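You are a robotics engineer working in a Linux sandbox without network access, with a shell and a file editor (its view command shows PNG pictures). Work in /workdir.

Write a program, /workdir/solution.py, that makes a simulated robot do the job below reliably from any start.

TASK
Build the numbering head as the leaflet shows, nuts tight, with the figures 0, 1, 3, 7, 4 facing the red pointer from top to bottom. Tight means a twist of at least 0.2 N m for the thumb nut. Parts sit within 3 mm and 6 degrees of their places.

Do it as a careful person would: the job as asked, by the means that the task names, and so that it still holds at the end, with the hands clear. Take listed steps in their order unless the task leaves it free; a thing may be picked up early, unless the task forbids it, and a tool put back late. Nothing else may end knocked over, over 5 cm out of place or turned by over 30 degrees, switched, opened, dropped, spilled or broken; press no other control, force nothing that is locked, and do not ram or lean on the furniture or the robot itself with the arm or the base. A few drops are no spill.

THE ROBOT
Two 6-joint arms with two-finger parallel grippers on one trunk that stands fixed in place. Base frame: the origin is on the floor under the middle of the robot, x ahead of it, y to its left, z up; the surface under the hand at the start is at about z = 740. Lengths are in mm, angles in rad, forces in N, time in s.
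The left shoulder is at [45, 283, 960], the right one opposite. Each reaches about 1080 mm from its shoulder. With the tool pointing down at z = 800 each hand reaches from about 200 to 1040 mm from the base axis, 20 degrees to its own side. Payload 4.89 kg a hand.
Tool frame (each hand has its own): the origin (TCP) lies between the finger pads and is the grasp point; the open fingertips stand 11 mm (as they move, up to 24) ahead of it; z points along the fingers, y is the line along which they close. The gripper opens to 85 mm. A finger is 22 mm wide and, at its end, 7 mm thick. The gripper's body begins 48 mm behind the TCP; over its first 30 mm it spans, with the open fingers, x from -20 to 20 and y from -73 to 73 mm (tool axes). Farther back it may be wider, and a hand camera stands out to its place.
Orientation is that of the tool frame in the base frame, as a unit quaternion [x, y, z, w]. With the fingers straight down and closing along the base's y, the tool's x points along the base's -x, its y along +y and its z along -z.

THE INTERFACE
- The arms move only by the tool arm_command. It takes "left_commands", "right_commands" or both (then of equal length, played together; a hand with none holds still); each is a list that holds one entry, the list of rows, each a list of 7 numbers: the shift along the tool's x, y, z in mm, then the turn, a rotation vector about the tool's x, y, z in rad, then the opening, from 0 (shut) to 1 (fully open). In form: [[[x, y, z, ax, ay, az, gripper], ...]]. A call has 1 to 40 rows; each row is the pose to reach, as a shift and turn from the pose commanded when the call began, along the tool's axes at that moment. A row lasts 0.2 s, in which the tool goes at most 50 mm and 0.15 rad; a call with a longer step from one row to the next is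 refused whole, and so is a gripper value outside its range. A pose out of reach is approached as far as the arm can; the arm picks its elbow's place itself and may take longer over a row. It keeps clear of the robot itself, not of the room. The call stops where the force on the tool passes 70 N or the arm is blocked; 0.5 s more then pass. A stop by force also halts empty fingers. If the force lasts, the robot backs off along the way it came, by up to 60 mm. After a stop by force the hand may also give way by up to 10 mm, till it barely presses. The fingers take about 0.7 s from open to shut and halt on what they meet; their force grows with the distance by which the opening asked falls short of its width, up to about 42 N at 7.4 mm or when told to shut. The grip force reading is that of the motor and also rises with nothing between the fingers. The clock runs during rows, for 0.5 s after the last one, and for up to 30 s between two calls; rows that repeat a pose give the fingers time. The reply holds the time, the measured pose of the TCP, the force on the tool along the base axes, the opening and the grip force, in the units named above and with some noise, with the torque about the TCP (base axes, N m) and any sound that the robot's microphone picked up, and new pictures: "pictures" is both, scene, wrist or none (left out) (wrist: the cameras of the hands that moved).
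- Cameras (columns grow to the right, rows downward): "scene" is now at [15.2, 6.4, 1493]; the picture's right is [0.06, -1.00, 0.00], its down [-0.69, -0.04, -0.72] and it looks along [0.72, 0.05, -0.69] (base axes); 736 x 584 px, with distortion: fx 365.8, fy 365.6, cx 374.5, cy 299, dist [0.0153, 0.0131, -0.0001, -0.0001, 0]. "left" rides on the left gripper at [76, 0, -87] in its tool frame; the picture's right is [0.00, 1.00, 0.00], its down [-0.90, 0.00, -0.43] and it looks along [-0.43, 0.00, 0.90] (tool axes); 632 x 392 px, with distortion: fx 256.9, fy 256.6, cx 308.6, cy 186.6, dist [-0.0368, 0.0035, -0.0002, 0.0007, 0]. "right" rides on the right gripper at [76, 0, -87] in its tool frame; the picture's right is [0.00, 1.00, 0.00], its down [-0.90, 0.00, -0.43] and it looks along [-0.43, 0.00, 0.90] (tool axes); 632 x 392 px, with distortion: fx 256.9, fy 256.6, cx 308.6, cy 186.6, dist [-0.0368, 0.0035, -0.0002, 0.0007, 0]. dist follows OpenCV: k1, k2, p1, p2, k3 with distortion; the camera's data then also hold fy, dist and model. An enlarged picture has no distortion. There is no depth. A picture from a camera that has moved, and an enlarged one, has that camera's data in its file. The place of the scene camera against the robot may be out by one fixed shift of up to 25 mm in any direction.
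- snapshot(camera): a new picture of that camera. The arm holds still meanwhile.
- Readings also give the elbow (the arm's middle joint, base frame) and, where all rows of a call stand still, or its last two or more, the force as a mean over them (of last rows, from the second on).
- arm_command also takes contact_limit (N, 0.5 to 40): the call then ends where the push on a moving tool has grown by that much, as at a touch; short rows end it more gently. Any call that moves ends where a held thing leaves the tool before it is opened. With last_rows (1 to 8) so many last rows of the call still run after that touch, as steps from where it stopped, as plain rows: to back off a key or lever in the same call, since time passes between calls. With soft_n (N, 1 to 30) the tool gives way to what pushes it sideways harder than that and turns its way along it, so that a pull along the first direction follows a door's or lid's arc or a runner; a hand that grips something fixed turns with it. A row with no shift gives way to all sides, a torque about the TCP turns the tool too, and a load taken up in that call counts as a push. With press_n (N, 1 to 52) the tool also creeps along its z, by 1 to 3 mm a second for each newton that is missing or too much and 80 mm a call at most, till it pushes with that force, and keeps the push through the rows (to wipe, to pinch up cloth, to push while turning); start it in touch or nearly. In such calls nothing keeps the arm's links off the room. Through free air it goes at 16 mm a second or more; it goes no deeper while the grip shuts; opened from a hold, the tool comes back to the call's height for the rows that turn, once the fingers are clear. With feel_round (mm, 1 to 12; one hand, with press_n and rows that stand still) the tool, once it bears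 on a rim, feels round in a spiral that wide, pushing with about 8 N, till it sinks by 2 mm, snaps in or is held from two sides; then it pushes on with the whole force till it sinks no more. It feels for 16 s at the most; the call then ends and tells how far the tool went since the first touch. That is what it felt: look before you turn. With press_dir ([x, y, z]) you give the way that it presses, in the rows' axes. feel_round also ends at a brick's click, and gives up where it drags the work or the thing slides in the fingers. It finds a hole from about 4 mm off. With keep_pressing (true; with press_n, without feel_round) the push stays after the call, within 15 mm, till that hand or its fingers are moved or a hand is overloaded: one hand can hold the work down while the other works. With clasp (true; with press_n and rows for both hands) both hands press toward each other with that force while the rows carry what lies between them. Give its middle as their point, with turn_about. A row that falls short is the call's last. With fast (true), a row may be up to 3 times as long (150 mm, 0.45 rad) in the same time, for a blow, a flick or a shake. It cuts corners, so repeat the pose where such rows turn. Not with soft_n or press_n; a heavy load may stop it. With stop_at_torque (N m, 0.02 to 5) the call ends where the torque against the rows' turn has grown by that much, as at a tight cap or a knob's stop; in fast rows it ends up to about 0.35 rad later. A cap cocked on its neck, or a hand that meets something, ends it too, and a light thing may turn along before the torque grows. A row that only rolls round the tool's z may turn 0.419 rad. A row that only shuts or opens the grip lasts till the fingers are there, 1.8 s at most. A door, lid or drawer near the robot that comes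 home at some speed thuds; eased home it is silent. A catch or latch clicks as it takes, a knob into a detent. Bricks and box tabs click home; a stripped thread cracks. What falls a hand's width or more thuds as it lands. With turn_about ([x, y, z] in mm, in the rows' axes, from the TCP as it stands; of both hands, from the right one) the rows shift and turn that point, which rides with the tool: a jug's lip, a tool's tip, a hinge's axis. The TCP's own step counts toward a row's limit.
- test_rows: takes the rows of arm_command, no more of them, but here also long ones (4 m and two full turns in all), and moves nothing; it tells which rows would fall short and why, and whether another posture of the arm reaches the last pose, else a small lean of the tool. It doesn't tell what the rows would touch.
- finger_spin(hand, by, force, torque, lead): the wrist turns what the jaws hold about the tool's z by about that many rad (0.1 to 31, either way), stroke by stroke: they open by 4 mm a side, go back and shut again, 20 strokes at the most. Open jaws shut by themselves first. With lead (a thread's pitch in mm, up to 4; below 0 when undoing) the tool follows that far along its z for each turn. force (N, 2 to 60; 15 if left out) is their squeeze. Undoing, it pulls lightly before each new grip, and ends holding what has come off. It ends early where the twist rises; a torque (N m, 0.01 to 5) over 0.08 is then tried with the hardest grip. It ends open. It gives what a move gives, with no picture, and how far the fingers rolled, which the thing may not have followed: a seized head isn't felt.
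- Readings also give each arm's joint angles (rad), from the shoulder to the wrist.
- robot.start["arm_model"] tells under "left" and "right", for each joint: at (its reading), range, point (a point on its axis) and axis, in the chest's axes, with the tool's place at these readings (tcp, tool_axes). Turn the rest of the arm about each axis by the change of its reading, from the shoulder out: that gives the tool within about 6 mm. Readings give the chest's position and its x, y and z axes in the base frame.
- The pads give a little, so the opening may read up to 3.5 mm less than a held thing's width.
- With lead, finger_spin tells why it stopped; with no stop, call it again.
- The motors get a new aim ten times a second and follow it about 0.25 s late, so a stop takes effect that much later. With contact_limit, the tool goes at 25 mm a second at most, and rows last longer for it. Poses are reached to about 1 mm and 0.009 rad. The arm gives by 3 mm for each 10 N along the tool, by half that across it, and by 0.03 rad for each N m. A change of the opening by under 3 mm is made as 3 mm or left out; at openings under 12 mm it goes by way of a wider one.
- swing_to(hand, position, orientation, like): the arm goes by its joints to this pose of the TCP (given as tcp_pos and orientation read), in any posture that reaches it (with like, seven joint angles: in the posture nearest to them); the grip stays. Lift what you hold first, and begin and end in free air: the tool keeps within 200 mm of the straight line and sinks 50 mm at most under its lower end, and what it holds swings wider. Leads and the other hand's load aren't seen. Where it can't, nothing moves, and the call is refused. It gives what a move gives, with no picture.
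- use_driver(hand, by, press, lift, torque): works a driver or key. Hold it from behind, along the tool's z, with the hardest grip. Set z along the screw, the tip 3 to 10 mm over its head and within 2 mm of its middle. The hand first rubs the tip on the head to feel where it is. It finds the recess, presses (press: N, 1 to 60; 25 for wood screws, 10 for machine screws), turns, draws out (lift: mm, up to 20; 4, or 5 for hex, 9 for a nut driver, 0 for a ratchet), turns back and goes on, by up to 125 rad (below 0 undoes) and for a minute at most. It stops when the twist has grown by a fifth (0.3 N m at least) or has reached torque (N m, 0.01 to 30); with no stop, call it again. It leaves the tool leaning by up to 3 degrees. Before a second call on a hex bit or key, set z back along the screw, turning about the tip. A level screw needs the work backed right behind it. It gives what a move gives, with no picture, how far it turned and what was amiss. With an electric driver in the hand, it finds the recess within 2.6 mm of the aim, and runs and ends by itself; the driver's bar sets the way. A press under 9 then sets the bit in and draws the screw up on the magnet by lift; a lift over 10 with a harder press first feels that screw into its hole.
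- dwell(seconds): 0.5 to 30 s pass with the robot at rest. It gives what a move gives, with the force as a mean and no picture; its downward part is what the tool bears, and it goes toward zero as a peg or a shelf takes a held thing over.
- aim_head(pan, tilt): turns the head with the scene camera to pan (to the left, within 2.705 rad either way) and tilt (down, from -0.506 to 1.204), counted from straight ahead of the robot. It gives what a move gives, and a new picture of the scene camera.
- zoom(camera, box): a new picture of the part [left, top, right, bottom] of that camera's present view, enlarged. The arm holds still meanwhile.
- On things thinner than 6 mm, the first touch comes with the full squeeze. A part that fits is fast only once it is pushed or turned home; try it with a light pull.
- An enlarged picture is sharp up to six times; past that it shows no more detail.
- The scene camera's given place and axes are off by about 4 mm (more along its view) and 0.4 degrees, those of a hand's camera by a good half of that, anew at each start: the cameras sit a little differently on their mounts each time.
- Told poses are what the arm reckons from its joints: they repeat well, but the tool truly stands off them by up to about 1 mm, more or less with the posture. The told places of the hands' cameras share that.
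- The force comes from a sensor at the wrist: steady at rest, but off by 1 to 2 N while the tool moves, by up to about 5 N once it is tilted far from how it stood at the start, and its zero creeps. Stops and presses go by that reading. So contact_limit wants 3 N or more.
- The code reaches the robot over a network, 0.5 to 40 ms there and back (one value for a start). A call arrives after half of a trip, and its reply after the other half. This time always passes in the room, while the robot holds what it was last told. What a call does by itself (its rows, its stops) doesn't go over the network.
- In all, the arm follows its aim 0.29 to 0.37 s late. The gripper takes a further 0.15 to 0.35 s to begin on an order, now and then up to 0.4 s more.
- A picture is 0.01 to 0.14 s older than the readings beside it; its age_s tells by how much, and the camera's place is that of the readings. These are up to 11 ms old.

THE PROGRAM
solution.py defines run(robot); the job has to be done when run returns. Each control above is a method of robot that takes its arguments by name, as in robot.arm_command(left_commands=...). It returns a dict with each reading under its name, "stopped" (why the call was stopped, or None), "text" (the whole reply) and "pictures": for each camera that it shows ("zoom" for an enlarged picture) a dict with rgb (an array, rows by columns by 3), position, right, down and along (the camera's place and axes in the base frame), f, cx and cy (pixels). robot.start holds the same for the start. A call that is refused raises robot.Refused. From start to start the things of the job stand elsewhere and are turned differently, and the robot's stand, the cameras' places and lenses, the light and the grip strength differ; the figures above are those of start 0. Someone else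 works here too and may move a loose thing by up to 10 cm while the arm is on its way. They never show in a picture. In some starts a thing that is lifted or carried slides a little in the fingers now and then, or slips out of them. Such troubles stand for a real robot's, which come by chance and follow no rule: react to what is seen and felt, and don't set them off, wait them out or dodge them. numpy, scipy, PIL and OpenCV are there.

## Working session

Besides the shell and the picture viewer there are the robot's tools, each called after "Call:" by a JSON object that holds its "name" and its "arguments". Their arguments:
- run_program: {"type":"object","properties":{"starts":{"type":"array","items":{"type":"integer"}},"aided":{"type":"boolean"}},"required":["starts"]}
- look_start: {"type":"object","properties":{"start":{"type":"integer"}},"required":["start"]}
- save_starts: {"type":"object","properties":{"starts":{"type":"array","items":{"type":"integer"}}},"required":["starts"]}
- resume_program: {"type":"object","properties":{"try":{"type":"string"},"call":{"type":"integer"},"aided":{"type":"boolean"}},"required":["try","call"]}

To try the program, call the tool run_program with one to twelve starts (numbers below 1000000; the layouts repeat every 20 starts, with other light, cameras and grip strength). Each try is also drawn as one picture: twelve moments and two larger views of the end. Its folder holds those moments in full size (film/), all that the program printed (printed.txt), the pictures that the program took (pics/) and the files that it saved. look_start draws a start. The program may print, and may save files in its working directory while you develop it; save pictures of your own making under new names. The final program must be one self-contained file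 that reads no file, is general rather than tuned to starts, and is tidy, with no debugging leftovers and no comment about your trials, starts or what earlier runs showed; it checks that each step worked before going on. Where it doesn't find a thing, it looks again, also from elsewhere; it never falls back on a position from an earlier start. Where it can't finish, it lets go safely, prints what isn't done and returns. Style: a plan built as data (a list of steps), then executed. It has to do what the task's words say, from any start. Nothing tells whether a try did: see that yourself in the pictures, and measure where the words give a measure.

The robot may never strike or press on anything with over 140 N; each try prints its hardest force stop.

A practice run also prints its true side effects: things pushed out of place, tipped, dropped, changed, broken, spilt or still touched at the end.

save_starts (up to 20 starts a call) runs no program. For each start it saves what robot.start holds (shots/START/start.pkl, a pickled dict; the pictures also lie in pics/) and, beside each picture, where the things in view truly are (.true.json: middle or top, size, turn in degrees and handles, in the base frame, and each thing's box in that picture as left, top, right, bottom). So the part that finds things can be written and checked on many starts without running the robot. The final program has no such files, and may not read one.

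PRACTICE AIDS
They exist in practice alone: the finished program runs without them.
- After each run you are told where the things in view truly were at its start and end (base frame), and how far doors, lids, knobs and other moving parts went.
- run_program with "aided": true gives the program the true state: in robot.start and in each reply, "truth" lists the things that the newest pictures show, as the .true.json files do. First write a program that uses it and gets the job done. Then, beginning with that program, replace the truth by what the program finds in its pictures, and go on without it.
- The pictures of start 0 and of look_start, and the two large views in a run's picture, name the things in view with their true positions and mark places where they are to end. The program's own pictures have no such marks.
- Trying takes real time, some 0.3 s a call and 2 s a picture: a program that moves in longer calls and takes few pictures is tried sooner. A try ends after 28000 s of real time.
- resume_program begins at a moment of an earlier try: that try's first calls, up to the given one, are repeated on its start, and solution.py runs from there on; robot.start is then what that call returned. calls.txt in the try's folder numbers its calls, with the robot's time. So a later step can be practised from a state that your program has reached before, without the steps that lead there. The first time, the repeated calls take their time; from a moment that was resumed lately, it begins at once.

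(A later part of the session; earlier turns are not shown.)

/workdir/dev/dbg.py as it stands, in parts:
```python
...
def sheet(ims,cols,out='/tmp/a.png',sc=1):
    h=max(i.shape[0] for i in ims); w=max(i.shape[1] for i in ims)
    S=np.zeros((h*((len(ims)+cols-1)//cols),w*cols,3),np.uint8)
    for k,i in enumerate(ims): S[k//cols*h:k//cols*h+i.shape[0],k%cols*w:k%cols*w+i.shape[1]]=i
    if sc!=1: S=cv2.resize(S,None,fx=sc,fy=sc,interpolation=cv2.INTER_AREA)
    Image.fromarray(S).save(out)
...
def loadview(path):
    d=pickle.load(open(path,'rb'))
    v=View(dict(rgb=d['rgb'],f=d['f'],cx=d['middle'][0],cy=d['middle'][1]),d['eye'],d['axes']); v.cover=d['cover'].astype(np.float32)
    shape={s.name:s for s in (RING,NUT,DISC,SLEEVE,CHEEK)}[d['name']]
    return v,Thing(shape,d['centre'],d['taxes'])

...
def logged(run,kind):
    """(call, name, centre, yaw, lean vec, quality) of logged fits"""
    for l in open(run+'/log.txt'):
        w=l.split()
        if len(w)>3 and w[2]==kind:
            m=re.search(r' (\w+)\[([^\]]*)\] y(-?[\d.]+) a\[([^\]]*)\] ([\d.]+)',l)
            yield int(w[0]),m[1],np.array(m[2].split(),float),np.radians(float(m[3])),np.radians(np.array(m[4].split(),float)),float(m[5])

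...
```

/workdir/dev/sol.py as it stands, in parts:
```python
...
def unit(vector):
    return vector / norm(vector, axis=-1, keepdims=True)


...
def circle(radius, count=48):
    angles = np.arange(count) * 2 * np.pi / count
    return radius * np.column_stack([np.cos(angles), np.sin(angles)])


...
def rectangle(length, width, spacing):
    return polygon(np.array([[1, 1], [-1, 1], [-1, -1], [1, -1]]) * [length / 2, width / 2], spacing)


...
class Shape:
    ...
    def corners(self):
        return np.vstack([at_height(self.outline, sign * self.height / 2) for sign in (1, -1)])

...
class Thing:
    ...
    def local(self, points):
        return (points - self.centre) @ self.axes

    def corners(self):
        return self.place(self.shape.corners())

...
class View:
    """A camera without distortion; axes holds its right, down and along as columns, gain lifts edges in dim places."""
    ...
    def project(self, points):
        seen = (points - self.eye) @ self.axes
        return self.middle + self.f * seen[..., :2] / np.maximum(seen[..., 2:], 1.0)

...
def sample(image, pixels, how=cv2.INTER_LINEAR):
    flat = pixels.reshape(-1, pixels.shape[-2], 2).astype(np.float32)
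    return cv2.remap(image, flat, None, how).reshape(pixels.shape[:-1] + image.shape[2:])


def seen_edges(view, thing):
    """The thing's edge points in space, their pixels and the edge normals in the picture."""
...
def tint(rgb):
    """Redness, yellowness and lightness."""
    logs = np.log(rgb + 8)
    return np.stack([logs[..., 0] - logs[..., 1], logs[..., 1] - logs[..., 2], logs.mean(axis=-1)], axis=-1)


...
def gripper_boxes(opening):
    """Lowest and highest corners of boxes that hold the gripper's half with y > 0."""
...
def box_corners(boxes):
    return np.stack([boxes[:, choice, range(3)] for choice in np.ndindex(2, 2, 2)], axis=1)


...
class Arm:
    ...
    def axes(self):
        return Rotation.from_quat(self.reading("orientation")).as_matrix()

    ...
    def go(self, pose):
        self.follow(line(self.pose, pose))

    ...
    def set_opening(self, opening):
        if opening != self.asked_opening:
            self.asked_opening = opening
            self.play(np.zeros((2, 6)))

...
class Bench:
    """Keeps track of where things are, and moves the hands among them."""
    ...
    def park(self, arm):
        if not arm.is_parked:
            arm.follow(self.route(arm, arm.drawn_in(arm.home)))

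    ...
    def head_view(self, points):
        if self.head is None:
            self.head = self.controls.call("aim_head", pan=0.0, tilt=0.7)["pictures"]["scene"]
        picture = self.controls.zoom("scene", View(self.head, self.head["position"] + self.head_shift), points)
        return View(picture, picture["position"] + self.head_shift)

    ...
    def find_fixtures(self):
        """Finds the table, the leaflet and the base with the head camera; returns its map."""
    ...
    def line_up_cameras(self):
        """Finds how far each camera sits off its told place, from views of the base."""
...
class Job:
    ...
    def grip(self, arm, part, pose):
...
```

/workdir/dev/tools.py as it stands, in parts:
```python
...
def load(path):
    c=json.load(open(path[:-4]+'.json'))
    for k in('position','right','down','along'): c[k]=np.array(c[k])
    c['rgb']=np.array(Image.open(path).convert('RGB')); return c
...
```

View /tmp/a.png

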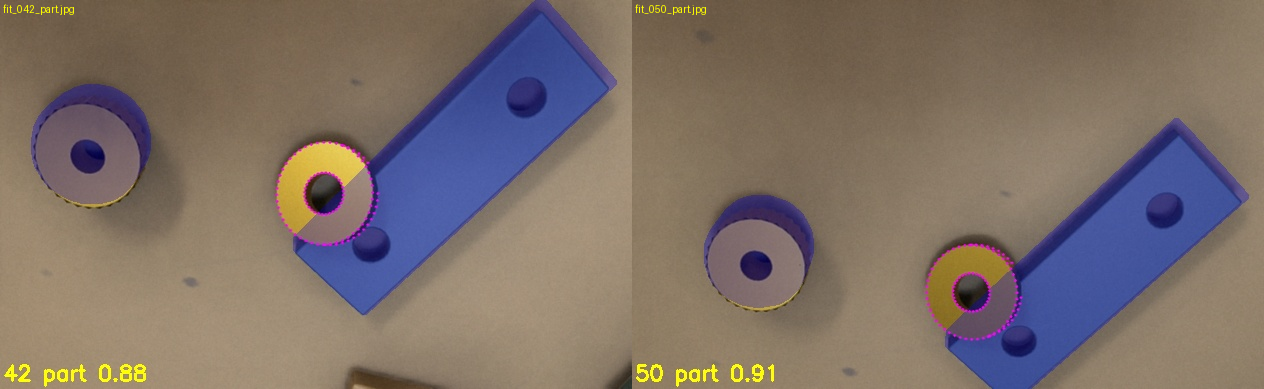

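```bash
cd /workdir && cut -c1-200 runs/023_start7/log.txt | sed -n '14,90p'; grep " survey " runs/023_start7/log.txt | sed -n 2p | grep -o 'ring\[[^]]*\]'; grep " survey " runs/022_start7/log.txt | sed -n 2p | grep -o 'ring\[[^]]*\]'
```

```text
35 t187 STEP put on the ring under figure 4
39 t187 base base[820.97 108.88 749.05] y-110.4 a[-0.1 -0.4] 0.76
39 t187 survey base[820.97 108.88 749.05] y-110.4 a[-0.1 -0.4] leaflet[1002.75  138.34  872.16] y2.9 a[-50.8  -2.5] board[ 920.75 -198.29  744.  ] y5.5 a[0. 0.] disc[878.05 406.55 746.5 ] y25.7 a[0. 0
42 t203 plain ring[793.18 177.48 760.85] y0.0 a[-0.1  0. ] 0.13 any ring[842.13 172.44 771.64] y-119.0 a[26. 51.] 0.24
42 t203 part ring[842.13 172.44 771.64] y-119.0 a[26. 51.] 0.20
44 t211 plain ring[884.26 142.67 742.87] y-0.0 a[-0.  0.] 0.15 any ring[881.5  100.71 771.3 ] y159.7 a[-53.4  20.2] 0.00
44 t211 part ring[884.26 142.67 742.87] y-0.0 a[0. 0.] 0.15
47 t222 plain ring[811.08  55.91 741.53] y-0.4 a[-0.2 -0.2] 0.23 any ring[777.96  56.18 771.14] y78.3 a[-14.8 -55.3] 0.45
47 t222 part ring[777.96  56.18 771.14] y78.3 a[-14.8 -55.3] 0.41
49 t230 plain ring[845.67  42.63 742.55] y-0.0 a[-0.1 -0.2] 0.21 any ring[858.25  42.87 771.64] y156.2 a[ 52.9 -22. ] 0.33
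49 t230 part ring[858.25  42.87 771.64] y156.2 a[ 52.9 -22. ] 0.29
74 t272 survey base[820.97 108.88 749.05] y-110.4 a[-0.1 -0.4] leaflet[1002.75  138.34  872.16] y2.9 a[-50.8  -2.5] board[ 920.75 -198.29  744.  ] y5.5 a[0. 0.] disc[666.33 149.12 746.5 ] y24.2 a[0. 0
77 t289 plain ring[796.29 174.01 742.38] y0.0 a[0.1 0.1] 0.15 any ring[770.74 139.86 771.29] y-20.6 a[-53.3  20.4] 0.42
77 t289 part ring[770.74 139.86 771.29] y-20.6 a[-53.3  20.4] 0.38
79 t297 plain ring[879.28 145.44 742.53] y0.0 a[0.1 0.2] 0.19 any ring[879.34  95.03 771.26] y159.6 a[-53.4  20.2] 0.00
79 t297 part ring[879.28 145.44 742.53] y0.0 a[0. 0.] 0.19
82 t308 plain nut[806.39  57.65 765.28] y0.4 a[ 0.2 -0.1] 0.21 any ring[759.12 109.   772.12] y-19.6 a[ 54.  -18.3] 0.46
82 t308 part ring[759.12 109.   772.12] y-19.6 a[ 54.  -18.3] 0.42
82 t308 grasp left [755.46 110.25 789.29  -0.33   0.31] 44 False
85 t317 plain ring[762.66 119.03 753.41] y-19.4 a[ 53.4 -18.7] 0.22 any ring[760.   110.29 753.4 ] y-21.1 a[ 47.4 -17.9] 0.53
85 t317 part ring[760.   110.29 753.4 ] y-21.1 a[ 47.4 -17.9] 0.49
85 t317 drag left [755.49 112.89 790.06   1.05   0.  ] [-38.97  22.5    0.  ]
89 t337 stopped arm_command stopped in row 2 (left hand): the force on the tool changed by as much
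89 t337 on it [-0.19 -0.99 -6.06] [-1.1, 0.2, 0.2]
90 t338 pressed [-0.49 -0.99 -7.76] [-0.8, 0.4, 0.3]
91 t341 drawn [-39.89  21.31  -7.36] [-0.1, 0.8, -0.2]
95 t347 plain ring[772.16 137.02 752.64] y-21.1 a[ 46.9 -18.9] 0.48 any ring[761.39 111.71 752.16] y-21.2 a[ 49.6 -18.8] 0.68
95 t347 part ring[761.39 111.71 752.16] y-21.2 a[ 49.6 -18.8] 0.64
95 t347 drag left [756.89 114.31 789.13   1.05   0.  ] [-38.97  22.5    0.  ]
98 t359 stopped arm_command stopped in row 1 (left hand): the force on the tool changed by as much
98 t359 on it [-0.59 -0.11 12.47] [-1.3, -0.3, -0.1]
99 t360 pressed [-0.69 -0.21 11.07] [-4.8, -0.6, 1.4]
100 t362 drawn [-39.29  22.69  10.47] [0.2, 0.3, -0.4]
104 t368 plain ring[768.91 130.38 751.34] y-21.3 a[ 49.4 -18.8] 0.59 any ring[766.32 124.34 751.97] y-21.2 a[ 49.5 -18.8] 0.68
104 t368 part ring[766.32 124.34 751.97] y-21.2 a[ 49.5 -18.8] 0.64
104 t368 drag left [761.82 126.94 788.94  -2.09   0.  ] [-38.97  22.5    0.  ]
108 t385 stopped arm_command stopped in row 1 (left hand): the force on the tool changed by as much
108 t385 on it [-0.52  1.46 12.76] [-5.0, 2.7, -0.4]
109 t386 pressed [ 0.18  0.86 14.56] [-8.2, 5.6, 5.5]
110 t388 drawn [-38.22  22.36  13.86] [0.1, 0.4, -0.1]
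114 t395 part ring[771.8  137.54 751.09] y-21.2 a[ 49.6 -18.4] 0.67
114 t395 drag left [766.84 140.41 790.45   2.62  -0.45] [-38.97  22.5    0.  ]
118 t407 stopped arm_command stopped in row 2 (left hand): the force on the tool changed by as much
118 t407 on it [ 0.26  0.29 -8.35] [-0.7, 1.1, 1.5]
119 t408 pressed [ 0.26  0.19 -8.35] [-0.9, 1.1, 4.7]
120 t410 drawn [-38.34  22.89 -10.45] [0.3, 0.7, 0.5]
125 t420 plain ring[777.28 153.76 752.53] y-21.2 a[ 49.5 -18.7] 0.49 any ring[782.36 167.36 752.46] y-21.2 a[ 49.6 -18.8] 0.61
125 t420 part ring[782.36 167.36 752.46] y-21.2 a[ 49.6 -18.8] 0.57
125 t420 drag left [777.85 169.96 789.45   1.05   0.  ] [-38.97  22.5    0.  ]
128 t436 TROUBLE the left arm didn't get there
135 t445 base base[823.45 109.72 749.02] y-112.3 a[-0.2 -0.4] 0.77
135 t445 survey base[823.45 109.72 749.02] y-112.3 a[-0.2 -0.4] leaflet[1002.75  138.34  872.16] y2.9 a[-50.8  -2.5] board[ 920.75 -198.29  744.  ] y5.5 a[0. 0.] disc[878.11 406.59 746.5 ] y26.0 a[0. 
138 t457 plain ring[791.49 178.09 752.54] y-21.1 a[ 50. -19.] 0.42 any ring[789.72 174.11 753.02] y-21.2 a[ 49.4 -20.4] 0.43
138 t457 part ring[791.49 178.09 752.54] y-21.1 a[ 50. -19.] 0.42
138 t457 TROUBLE the spacer ring isn't where it was
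143 t470 base base[823.43 109.71 749.03] y-112.3 a[-0.2 -0.4] 0.77
143 t470 survey base[823.43 109.71 749.03] y-112.3 a[-0.2 -0.4] leaflet[1002.75  138.34  872.16] y2.9 a[-50.8  -2.5] board[ 920.75 -198.29  744.  ] y5.5 a[0. 0.] disc[878.07 406.5  746.5 ] y26.1 a[0. 
147 t470 base base[823.43 109.71 749.03] y-112.3 a[-0.2 -0.4] 0.77
147 t470 survey base[823.43 109.71 749.03] y-112.3 a[-0.2 -0.4] leaflet[1002.75  138.34  872.16] y2.9 a[-50.8  -2.5] board[ 920.75 -198.29  744.  ] y5.5 a[0. 0.] disc[878.1  406.54 746.5 ] y26.0 a[0. 
149 t485 plain ring[807.03 178.94 742.62] y0.0 a[-0.1 -0. ] 0.14 any ring[840.02 176.65 771.34] y-116.1 a[21.8 52.6] 0.00
149 t485 part ring[807.03 178.94 742.62] y0.0 a[0. 0.] 0.14
151 t492 plain ring[884.29 143.95 761.43] y-0.0 a[ 0.1 -0.2] 0.18 any ring[883.72  99.85 771.15] y158.8 a[ 52.7 -21.8] 0.00
151 t492 part ring[884.29 143.95 761.43] y-0.0 a[0. 0.] 0.18
154 t504 plain nut[807.27  59.08 765.1 ] y-0.3 a[-0.2  0. ] 0.21 any ring[778.16  58.58 771.28] y76.6 a[16.3 54.8] 0.45
154 t504 part ring[778.16  58.58 771.28] y76.6 a[16.3 54.8] 0.41
156 t511 plain ring[844.55  42.03 760.5 ] y-0.0 a[-0.1  0. ] 0.16 any ring[853.46  41.64 771.74] y-48.3 a[-54.3  18.4] 0.37
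156 t511 part ring[853.46  41.64 771.74] y-48.3 a[-54.3  18.4] 0.33
181 t553 survey base[823.43 109.71 749.03] y-112.3 a[-0.2 -0.4] leaflet[1002.75  138.34  872.16] y2.9 a[-50.8  -2.5] board[ 920.75 -198.29  744.  ] y5.5 a[0. 0.] disc[666.01 149.14 746.5 ] y24.8 a[0. 
184 t570 plain ring[837.69 135.2  742.48] y0.1 a[ 0. -0.] 0.15 any ring[831.93 181.64 771.24] y62.1 a[25.9 51. ] 0.17
184 t570 part ring[837.69 135.2  742.48] y0.1 a[0. 0.] 0.15
186 t578 plain ring[884.03 143.38 761.17] y-0.0 a[ 0.  -0.1] 0.17 any ring[883.09  98.49 771.41] y158.8 a[ 52.8 -21.7] 0.00
186 t578 part ring[884.03 143.38 761.17] y-0.0 a[0. 0.] 0.17
189 t589 plain nut[807.09  59.18 765.4 ] y-0.7 a[0.1 0.2] 0.21 any ring[800.75  58.15 771.12] y-1.4 a[53.5  2.9] 0.53
189 t589 part ring[800.75  58.15 771.12] y-1.4 a[53.5  2.9] 0.49
189 t589 grasp left [797.63  57.99 788.53   0.05   0.31] 44 False
192 t598 plain ring[802.37  58.95 771.3 ] y-0.4 a[51.   0.2] 0.22 any ring[796.66  48.84 770.95] y63.6 a[23.2 47.4] 0.27
192 t598 part ring[796.66  48.84 770.95] y63.6 a[23.2 47.4] 0.23
ring[ 830.34 -206.94  758.5 ]
ring[ 890.58 -201.22  758.5 ]
ring[ 950.79 -195.41  758.5 ]
ring[1011.18 -189.68  758.5 ]
ring[ 890.49 -200.84  758.5 ]
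ring[ 830.31 -206.56  758.5 ]
ring[1011.17 -189.24  758.5 ]
ring[ 950.79 -195.04  758.5 ]
ring[803.36 -62.03 742.5 ]
```

```bash
cd /workdir && cat > dev/t_ghost.py <<'EOF'
from dbg import *
rows=[]
for p in sorted(glob.glob('/workdir/runs/0[12]*/view_*.pkl')):
    run=p.rsplit('/',1)[0]; n=int(p[-7:-4])
    try: v,t=loadview(p)
    except Exception as e: continue
    q=[x for x in logged(run,'part') if x[0]==n]
    if not q or q[0][-1]<0.40: continue
    eye=t.local(v.eye); facing=abs(unit(eye)[2])
    px=v.project(t.corners()); m=cv2.fillConvexPoly(np.zeros(v.rgb.shape[:2],np.uint8),cv2.convexHull(px.astype(np.int32)),1)>0
    if m.sum()<10: continue
    ti=tint(v.smooth[m]); green=(ti[:,0]<-0.2).mean()
    rows.append((t.shape.name,p,q[0][-1],facing,green,np.median(ti,axis=0),v,t,px))
print(len(rows))
import collections; print(collections.Counter(r[0] for r in rows))
ims=[]
for name,p,q,f,g,ti,v,t,px in sorted(rows,key=lambda r:(r[0],r[2])):
    if name==sys.argv[1] and q<float(sys.argv[2]):
        im=v.rgb.copy(); _,e,_=seen_edges(v,t)
        for x in e[::2]: cv2.circle(im,tuple(np.round(x).astype(int)),1,(255,0,255),-1)
        c=px.mean(0); r=max(np.ptp(px,axis=0))*0.8
        M=np.array([[75/r,0,75-c[0]*75/r],[0,75/r,75-c[1]*75/r]]); im=cv2.warpAffine(im,M,(150,150),flags=cv2.INTER_AREA)
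        cv2.putText(im,p.split('/')[3].replace('_start','s')+' '+p[-7:-4],(1,11),0,0.4,(255,255,0),1)
        cv2.putText(im,'q%.2f f%.2f g%.2f'%(q,f,g),(1,133),0,0.42,(0,255,255),1)
        cv2.putText(im,'%.2f %.2f %.1f'%tuple(ti),(1,146),0,0.42,(0,255,255),1)
        ims.append(im)
print(len(ims)); sheet(ims[:60],10)
EOF
cd dev && python3 t_ghost.py "spacer ring" 1.0 && cp /tmp/a.png /tmp/ring.png && python3 t_ghost.py "thumb nut" 1.0 && cp /tmp/a.png /tmp/nut.png
```

```text
83
Counter({'thumb nut': 43, 'spacer ring': 23, 'figure disc': 14, 'top cheek': 2, 'distance sleeve': 1})
23
83
Counter({'thumb nut': 43, 'spacer ring': 23, 'figure disc': 14, 'top cheek': 2, 'distance sleeve': 1})
43
```

View /tmp/ring.png

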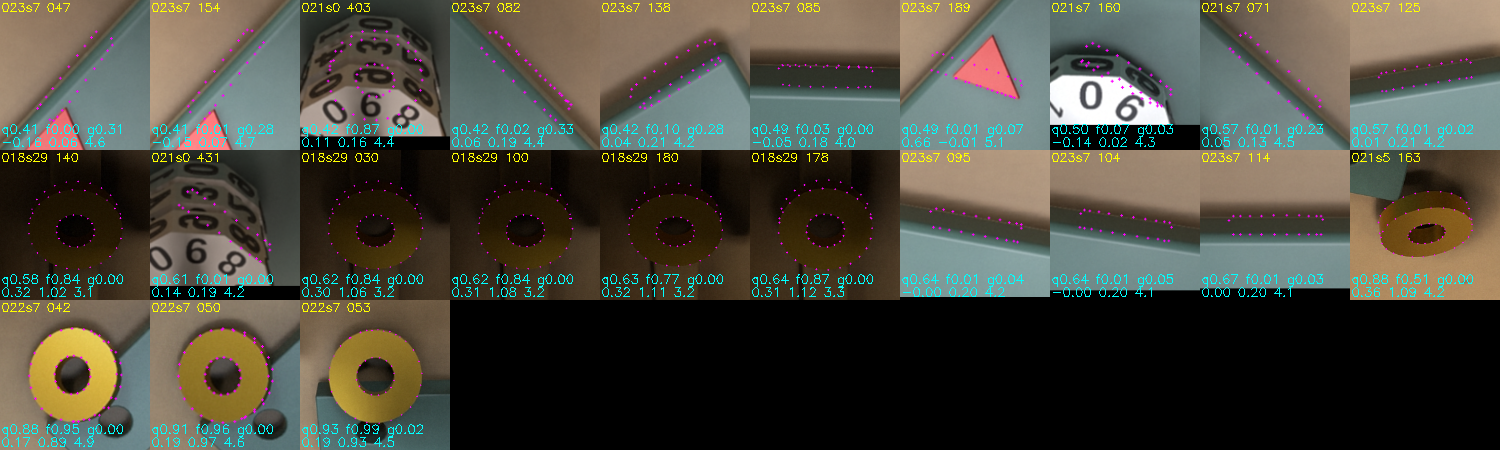

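View /tmp/nut.png

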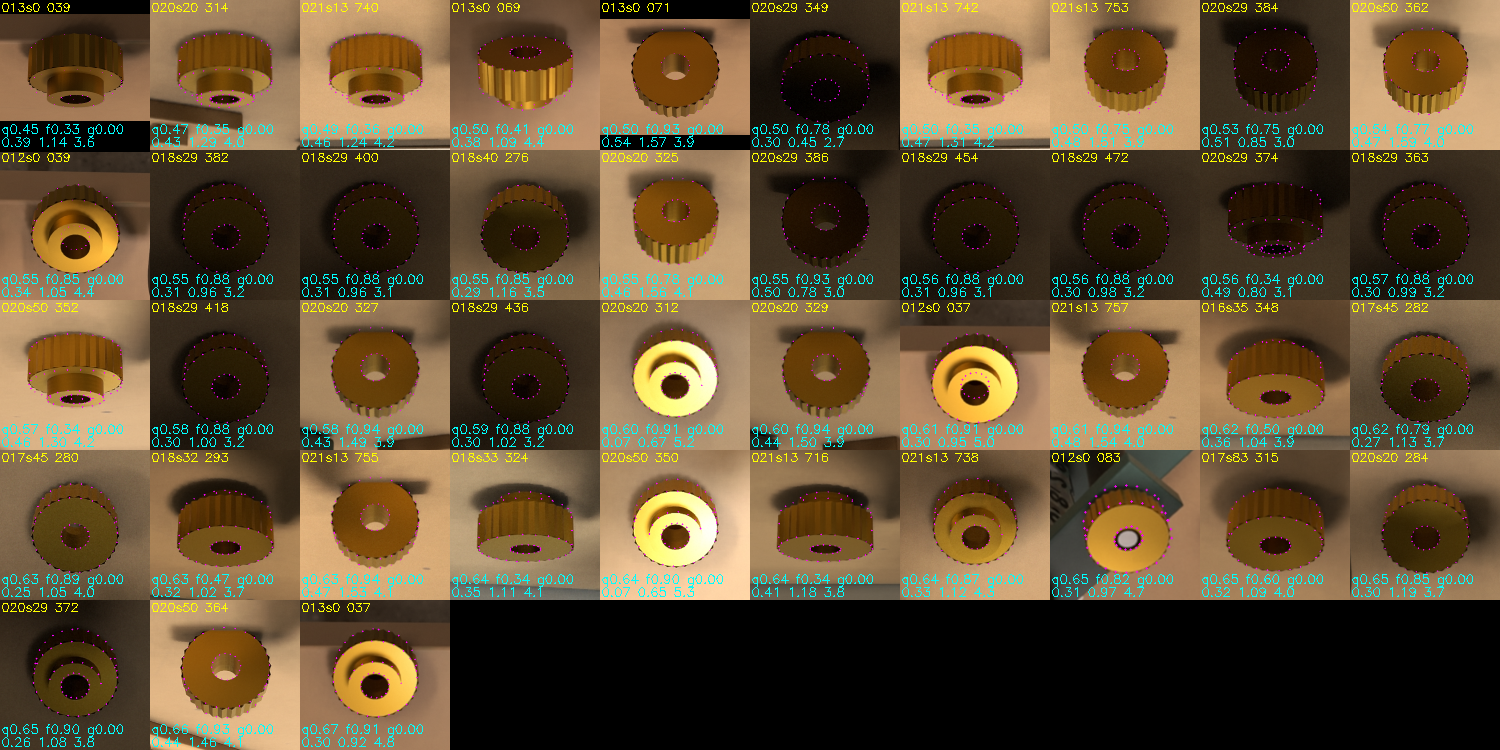

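```bash
cd /workdir/dev && python3 t_ghost.py "figure disc" 1.0 | tail -1; grep -h -E " plain (disc|cheek|sleeve|nut)" ../runs/0*/log.txt | awk '{print $4, $NF}' | sed 's/\[.* / /' | sort | awk '{k=$1; b=int($2*20)/20; c[k" "b]++} END{for(x in c) print x, c[x]}' | sort | tr '\n' ';'
```

```text
14
cheek 0.1 1;cheek 0.55 2;disc 0.05 1;disc 0.1 3;disc 0.15 1;disc 0.2 3;disc 0.35 1;disc 0.45 1;disc 0.85 1;disc 0.9 1;nut 0.05 2;nut 0.2 1;nut 0.3 8;nut 0.35 1;nut 0.4 2;nut 0.45 4;nut 0.5 7;nut 0.55 14;nut 0.6 3;nut 0.65 1;
```

View /tmp/a.png

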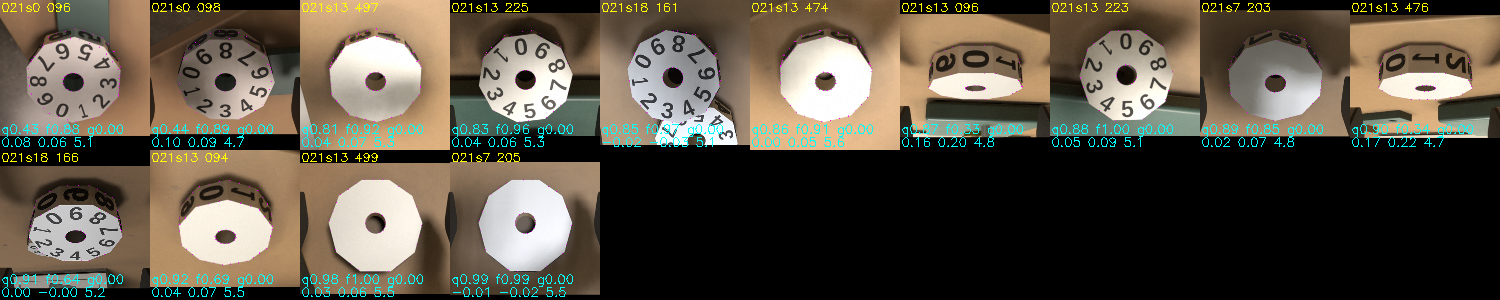

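```bash
cd /workdir && (cat dev/sol.py; cat <<'EOF'

def run(robot):
    import pickle
    b = Bench(robot)
    b.find_fixtures(); b.line_up_cameras()
    arm = b.arms[0]
    b.park(b.arms[1]); b.park(arm)
    out = []
    for pose in (np.array([620., 30, 1120, 0, 0.6]), np.array([620., 30, 1120, 1.57, 0.0])):
        arm.go(pose)
        for o in (0, 26, 47, 65, 85):
            arm.set_opening(float(o))
            pts = arm.position + (box_corners(np.array([[[-30, -90, -130], [30, 90, 30.]]]))[0]) @ arm.axes.T
            v = b.head_view(pts)
            out.append(dict(rgb=v.rgb, eye=v.eye, axes=v.axes, f=v.f, middle=v.middle, pos=arm.position, tool=arm.axes, opening=arm.opening))
    pickle.dump(out, open('grip.pkl', 'wb'))
EOF
) > solution.py
```

```text
(no output)
```

Call:
{"name": "run_program", "arguments": {"starts": [0]}}

```text
start 0: the program ran to its end; ended at 92 s after 45 calls; force stops 0; side effects: none; picture: runs/024_start0/film.png
truly, at the start (base frame, mm): numbering head base middle [748.0, -120.0, 805.0], turned -82.0 degrees; spacer ring middle [819.0, -249.0, 758.0], turned -87.0 degrees; figure disc middle [658.0, 210.0, 746.0], turned 67.0 degrees; spacer ring middle [879.0, -246.0, 758.0], turned -87.0 degrees; figure disc middle [772.0, 165.0, 746.0], turned 72.0 degrees; spacer ring middle [939.0, -243.0, 758.0], turned -87.0 degrees; figure disc middle [659.0, 300.0, 746.0], turned -170.0 degrees; spacer ring middle [999.0, -239.0, 758.0], turned -87.0 degrees; figure disc middle [718.0, 32.0, 746.0], turned -57.0 degrees; spacer ring middle [1059.0, -236.0, 758.0], turned -87.0 degrees; figure disc middle [699.0, 493.0, 746.0], turned -139.0 degrees; distance sleeve middle [863.0, -26.0, 795.0], turned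 -98.0 degrees; top cheek middle [638.0, 104.0, 744.0], turned 155.0 degrees; thumb nut middle [654.0, -322.0, 747.0], turned -171.0 degrees; thumb nut middle [703.0, -353.0, 747.0], turned -111.0 degrees; spacer board middle [939.0, -243.0, 748.0], turned -87.0 degrees
truly, at the end (base frame, mm): numbering head base middle [748.0, -120.0, 805.0], turned -82.0 degrees; spacer ring middle [819.0, -249.0, 758.0], turned -87.0 degrees; figure disc middle [658.0, 210.0, 746.0], turned 67.0 degrees; spacer ring middle [879.0, -246.0, 758.0], turned -87.0 degrees; figure disc middle [772.0, 165.0, 746.0], turned 72.0 degrees; spacer ring middle [939.0, -243.0, 758.0], turned -87.0 degrees; figure disc middle [659.0, 300.0, 746.0], turned -170.0 degrees; spacer ring middle [999.0, -239.0, 758.0], turned -87.0 degrees; figure disc middle [718.0, 32.0, 746.0], turned -57.0 degrees; spacer ring middle [1059.0, -236.0, 758.0], turned -87.0 degrees; figure disc middle [699.0, 493.0, 746.0], turned -139.0 degrees; distance sleeve middle [863.0, -26.0, 795.0], turned -98.0 degrees; top cheek middle [638.0, 104.0, 744.0], turned 155.0 degrees; thumb nut middle [654.0, -322.0, 747.0], turned -171.0 degrees; thumb nut middle [703.0, -353.0, 747.0], turned -111.0 degrees
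```

```bash
cd /workdir/dev && cat > t_grip.py <<'EOF'
from dbg import *
ims=[]
for d in pickle.load(open('/workdir/runs/024_start0/grip.pkl','rb'))[:5]:
    v=View(dict(rgb=d['rgb'],f=d['f'],cx=d['middle'][0],cy=d['middle'][1]),d['eye'],d['axes'])
    y,z=np.meshgrid(np.arange(-90,90,0.5),np.arange(-130,35,0.5))
    P=np.stack([0*y,y,z],-1)@d['tool'].T+d['pos']
    im=np.clip(sample(d['rgb'].astype(np.float32),v.project(P))**0.6*9.2,0,255).astype(np.uint8).copy()
    for (lo,hi) in gripper_boxes(d['opening'])[:6]:
        for s in (1,-1): cv2.rectangle(im,(int((s*lo[1]+90)*2),int((lo[2]+130)*2)),(int((s*hi[1]+90)*2),int((hi[2]+130)*2)),(255,0,255),1)
    ims.append(im); print(v.axes[:,2]@d['tool'], d['opening'])
sheet(ims,3,sc=1.4)
EOF
python3 t_grip.py
```

```text
[-0.27 -0.    0.96] 0.0
[-0.27 -0.    0.96] 26.0
[-0.27 -0.    0.96] 46.8
[-0.27 -0.    0.96] 64.7
[-0.27 -0.    0.96] 84.8
```

View /tmp/a.png

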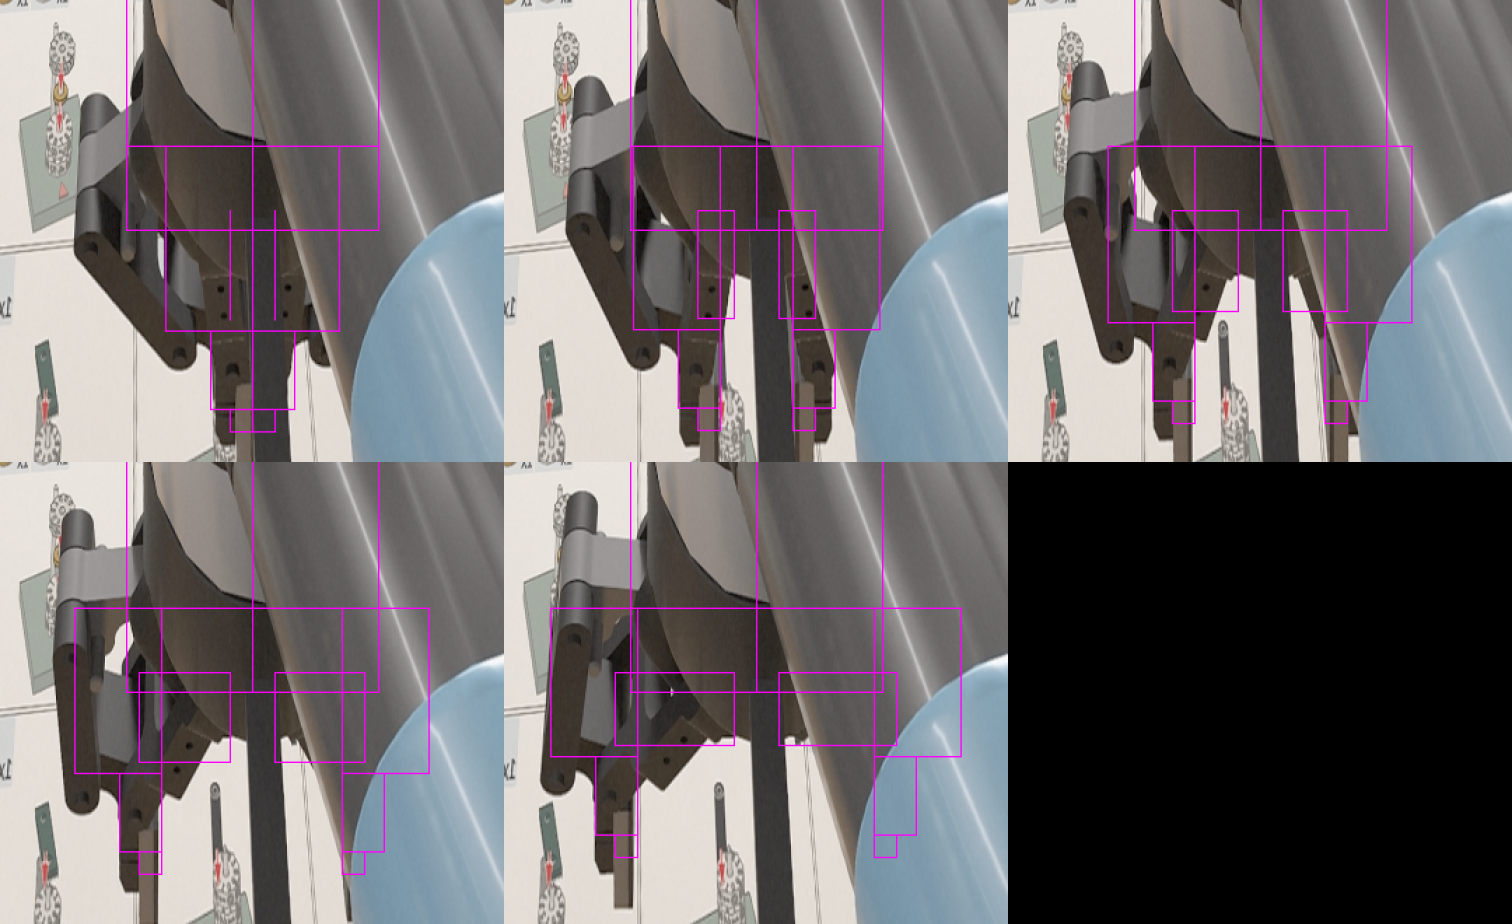

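```bash
cd /workdir && sed -i 's/for pose in (np.array(\[620., 30, 1120, 0, 0.6\]), np.array(\[620., 30, 1120, 1.57, 0.0\])):/for pose in (np.array([480., 30, 1180, 0, -0.3]),):/' solution.py && sed -i 's/        arm.go(pose)$/        arm.go(pose + [0, 0, 0, 2.9, 0.6]); arm.go(pose + [0, 0, 0, 3.05, 0.8])/' solution.py && tail -16 solution.py | head -8; grep -n "2.9, 0.6" solution.py
```

```text
def run(robot):
    import pickle
    b = Bench(robot)
    b.find_fixtures(); b.line_up_cameras()
    arm = b.arms[0]
    b.park(b.arms[1]); b.park(arm)
    out = []
1906:        arm.go(pose + [0, 0, 0, 2.9, 0.6]); arm.go(pose + [0, 0, 0, 3.05, 0.8])
```

Call:
{"name": "run_program", "arguments": {"starts": [0]}}

```text
start 0: the program crashed; ended at 72 s after 25 calls; force stops 0; side effects: none; picture: runs/025_start0/film.png
truly, at the start (base frame, mm): numbering head base middle [748.0, -120.0, 805.0], turned -82.0 degrees; spacer ring middle [819.0, -249.0, 758.0], turned -87.0 degrees; figure disc middle [658.0, 210.0, 746.0], turned 67.0 degrees; spacer ring middle [879.0, -246.0, 758.0], turned -87.0 degrees; figure disc middle [772.0, 165.0, 746.0], turned 72.0 degrees; spacer ring middle [939.0, -243.0, 758.0], turned -87.0 degrees; figure disc middle [659.0, 300.0, 746.0], turned -170.0 degrees; spacer ring middle [999.0, -239.0, 758.0], turned -87.0 degrees; figure disc middle [718.0, 32.0, 746.0], turned -57.0 degrees; spacer ring middle [1059.0, -236.0, 758.0], turned -87.0 degrees; figure disc middle [699.0, 493.0, 746.0], turned -139.0 degrees; distance sleeve middle [863.0, -26.0, 795.0], turned -98.0 degrees; top cheek middle [638.0, 104.0, 744.0], turned 155.0 degrees; thumb nut middle [654.0, -322.0, 747.0], turned -171.0 degrees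; thumb nut middle [703.0, -353.0, 747.0], turned -111.0 degrees; spacer board middle [939.0, -243.0, 748.0], turned -87.0 degrees
truly, at the end (base frame, mm): numbering head base middle [748.0, -120.0, 805.0], turned -82.0 degrees; spacer ring middle [819.0, -249.0, 758.0], turned -87.0 degrees; figure disc middle [658.0, 210.0, 746.0], turned 67.0 degrees; spacer ring middle [879.0, -246.0, 758.0], turned -87.0 degrees; figure disc middle [772.0, 165.0, 746.0], turned 72.0 degrees; spacer ring middle [939.0, -243.0, 758.0], turned -87.0 degrees; figure disc middle [659.0, 300.0, 746.0], turned -170.0 degrees; spacer ring middle [999.0, -239.0, 758.0], turned -87.0 degrees; figure disc middle [718.0, 32.0, 746.0], turned -57.0 degrees; spacer ring middle [1059.0, -236.0, 758.0], turned -87.0 degrees; figure disc middle [699.0, 493.0, 746.0], turned -139.0 degrees; distance sleeve middle [863.0, -26.0, 795.0], turned -98.0 degrees; top cheek middle [638.0, 104.0, 744.0], turned 155.0 degrees; thumb nut middle [654.0, -322.0, 747.0], turned -171.0 degrees; thumb nut middle [703.0, -353.0, 747.0], turned -111.0 degrees
Traceback (most recent call last):
  File "solution.py", line 702, in call
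    reply = getattr(self.robot, control)(**arguments)
Refused: row 1 steps farther than a row can; nothing moved

The above exception was the direct cause of the following exception:

Traceback (most recent call last):
  File "solution.py", line 1906, in run
    arm.go(pose + [0, 0, 0, 2.9, 0.6]); arm.go(pose + [0, 0, 0, 3.05, 0.8])
    ~~~~~~^^^^^^^^^^^^^^^^^^^^^^^^^^^^
  File "solution.py", line 847, in go
    self.follow(line(self.pose, pose))
    ~~~~~~~~~~~^^^^^^^^^^^^^^^^^^^^^^^
  File "solution.py", line 840, in follow
    if self.play(rows, **options):
       ~~~~~~~~~^^^^^^^^^^^^^^^^^
  File "solution.py", line 826, in play
    stopped = self.controls.call("arm_command", **{f"{self.side}_commands": [rows]}, **options)["stopped"]
              ~~~~~~~~~~~~~~~~~~^^^^^^^^^^^^^^^^^^^^^^^^^^^^^^^^^^^^^^^^^^^^^^^^^^^^^^^^^^^^^^^
  File "solution.py", line 1861, in _call
    r = _call0(self, control, **a)
  File "solution.py", line 704, in call
    raise Trouble(f"{control} was refused: {refusal}") from refusal
<run_path>.Trouble: arm_command was refused: row 1 steps farther than a row can; nothing moved
```

```bash
cd /workdir/dev && sed -i 's/024_start0/025_start0/' t_grip.py && python3 t_grip.py
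```

```text
Traceback (most recent call last):
  File "/workdir/dev/t_grip.py", line 3, in <module>
    for d in pickle.load(open('/workdir/runs/025_start0/grip.pkl','rb'))[:5]:
                         ~~~~^^^^^^^^^^^^^^^^^^^^^^^^^^^^^^^^^^^^^^^^^^
FileNotFoundError: [Errno 2] No such file or directory: '/workdir/runs/025_start0/grip.pkl'
```

View /tmp/a.png

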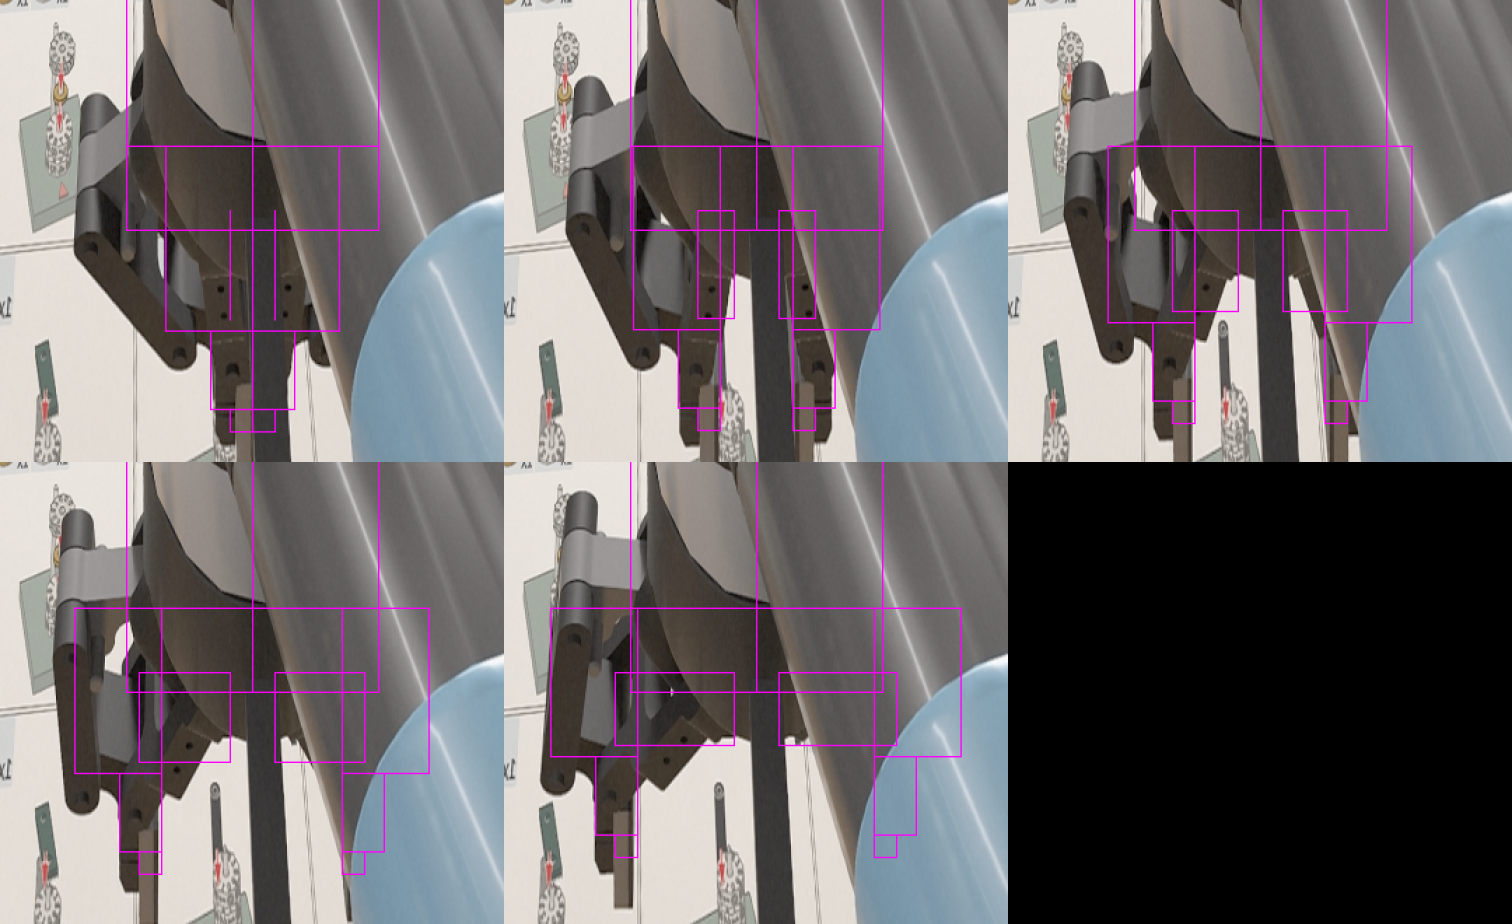

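```bash
cd /workdir && sed -i 's/np.array(\[480., 30, 1180, 0, -0.3\]),/np.array([650., 20, 1000, 0, -0.66]),/' solution.py && sed -i 's/        arm.go(pose + \[0, 0, 0, 2.9.*$/        arm.go(pose)/' solution.py && tail -9 solution.py | head -3
```

```text
    out = []
    for pose in (np.array([650., 20, 1000, 0, -0.66]),):
        arm.go(pose)
```

Call:
{"name": "resume_program", "arguments": {"try": "024_start0", "call": 0}}

```text
refused: call: 1 to 45 in that try
```

```bash
cd /workdir/dev && sed -i 's/025_start0/026_start0/' t_grip.py && python3 t_grip.py
```

```text
Traceback (most recent call last):
  File "/workdir/dev/t_grip.py", line 3, in <module>
    for d in pickle.load(open('/workdir/runs/026_start0/grip.pkl','rb'))[:5]:
                         ~~~~^^^^^^^^^^^^^^^^^^^^^^^^^^^^^^^^^^^^^^^^^^
FileNotFoundError: [Errno 2] No such file or directory: '/workdir/runs/026_start0/grip.pkl'
```

View /tmp/a.png

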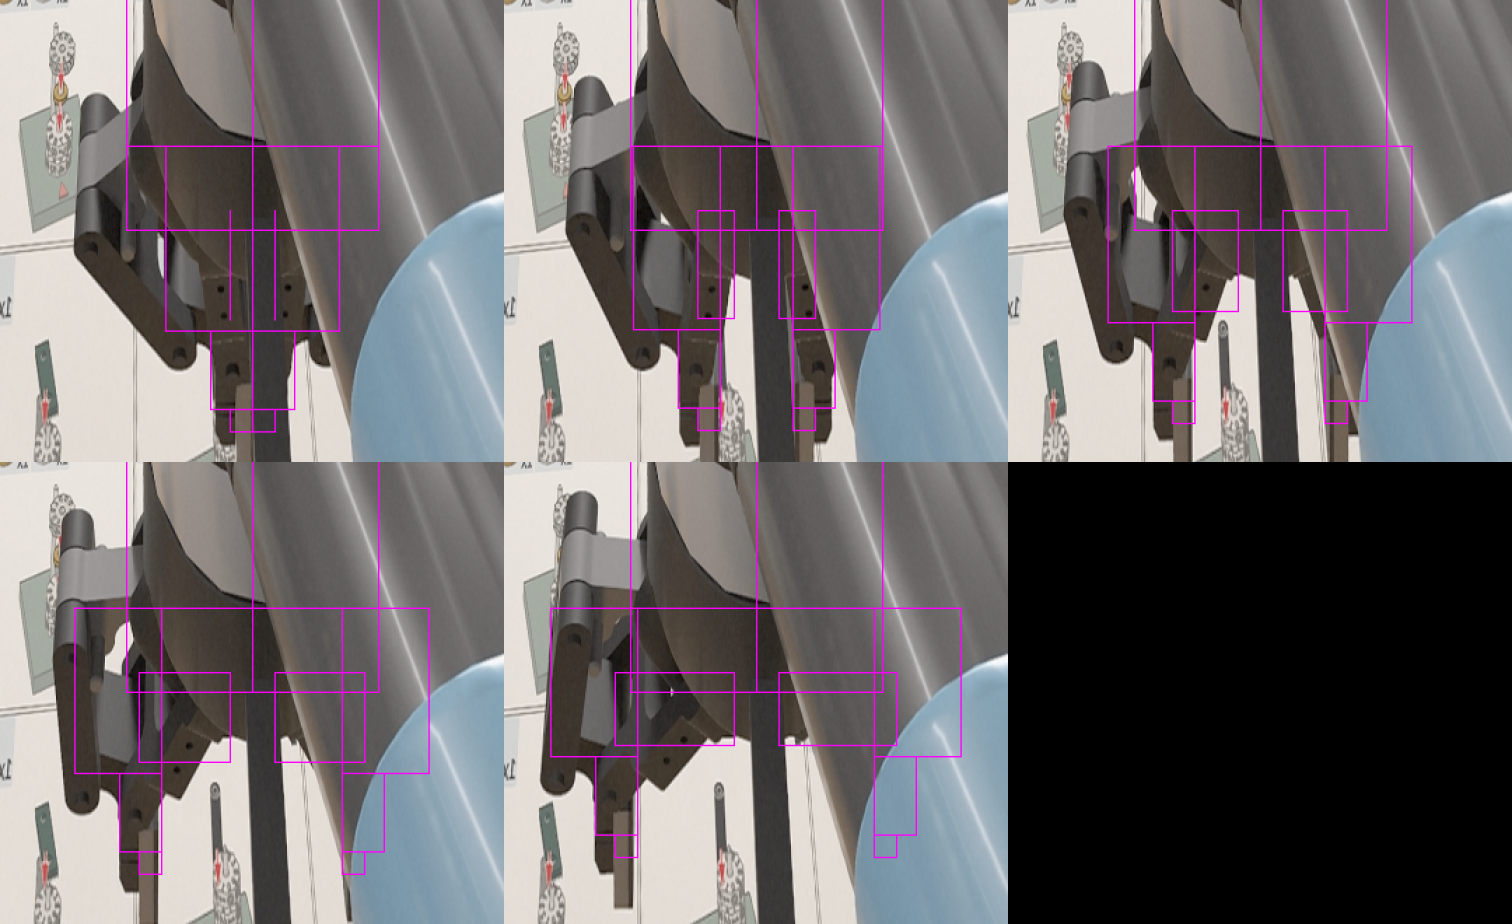

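Call:
{"name": "resume_program", "arguments": {"try": "024_start0", "call": 1}}

```text
start 0: the program crashed; ended at 4 s after 0 calls; force stops 0; side effects: none; picture: runs/026_start0/film.png
truly, at the start (base frame, mm): numbering head base middle [748.0, -120.0, 805.0], turned -82.0 degrees; spacer ring middle [819.0, -249.0, 758.0], turned -87.0 degrees; figure disc middle [658.0, 210.0, 746.0], turned 67.0 degrees; spacer ring middle [879.0, -246.0, 758.0], turned -87.0 degrees; figure disc middle [772.0, 165.0, 746.0], turned 72.0 degrees; spacer ring middle [939.0, -243.0, 758.0], turned -87.0 degrees; figure disc middle [659.0, 300.0, 746.0], turned -170.0 degrees; spacer ring middle [999.0, -239.0, 758.0], turned -87.0 degrees; figure disc middle [718.0, 32.0, 746.0], turned -57.0 degrees; spacer ring middle [1059.0, -236.0, 758.0], turned -87.0 degrees; figure disc middle [699.0, 493.0, 746.0], turned -139.0 degrees; distance sleeve middle [863.0, -26.0, 795.0], turned -98.0 degrees; top cheek middle [638.0, 104.0, 744.0], turned 155.0 degrees; thumb nut middle [654.0, -322.0, 747.0], turned -171.0 degrees; thumb nut middle [703.0, -353.0, 747.0], turned -111.0 degrees; spacer board middle [939.0, -243.0, 748.0], turned -87.0 degrees
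truly, at the end (base frame, mm): numbering head base middle [748.0, -120.0, 805.0], turned -82.0 degrees; spacer ring middle [819.0, -249.0, 758.0], turned -87.0 degrees; figure disc middle [658.0, 210.0, 746.0], turned 67.0 degrees; spacer ring middle [879.0, -246.0, 758.0], turned -87.0 degrees; figure disc middle [772.0, 165.0, 746.0], turned 72.0 degrees; spacer ring middle [939.0, -243.0, 758.0], turned -87.0 degrees; figure disc middle [659.0, 300.0, 746.0], turned -170.0 degrees; spacer ring middle [999.0, -239.0, 758.0], turned -87.0 degrees; figure disc middle [718.0, 32.0, 746.0], turned -57.0 degrees; spacer ring middle [1059.0, -236.0, 758.0], turned -87.0 degrees; figure disc middle [699.0, 493.0, 746.0], turned -139.0 degrees; distance sleeve middle [863.0, -26.0, 795.0], turned -98.0 degrees; top cheek middle [638.0, 104.0, 744.0], turned 155.0 degrees; thumb nut middle [654.0, -322.0, 747.0], turned -171.0 degrees; thumb nut middle [703.0, -353.0, 747.0], turned -111.0 degrees; spacer board middle [939.0, -243.0, 748.0], turned -87.0 degrees
Traceback (most recent call last):
  File "solution.py", line 1900, in run
    b = Bench(robot)
  File "solution.py", line 914, in __init__
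    self.arms = [Arm(self.controls, side) for side in ("left", "right")]
                 ~~~^^^^^^^^^^^^^^^^^^^^^
  File "solution.py", line 718, in __init__
    self.lens = start["pictures"][side]
                ~~~~~~~~~~~~~~~~~^^^^^^
KeyError: 'left'
```

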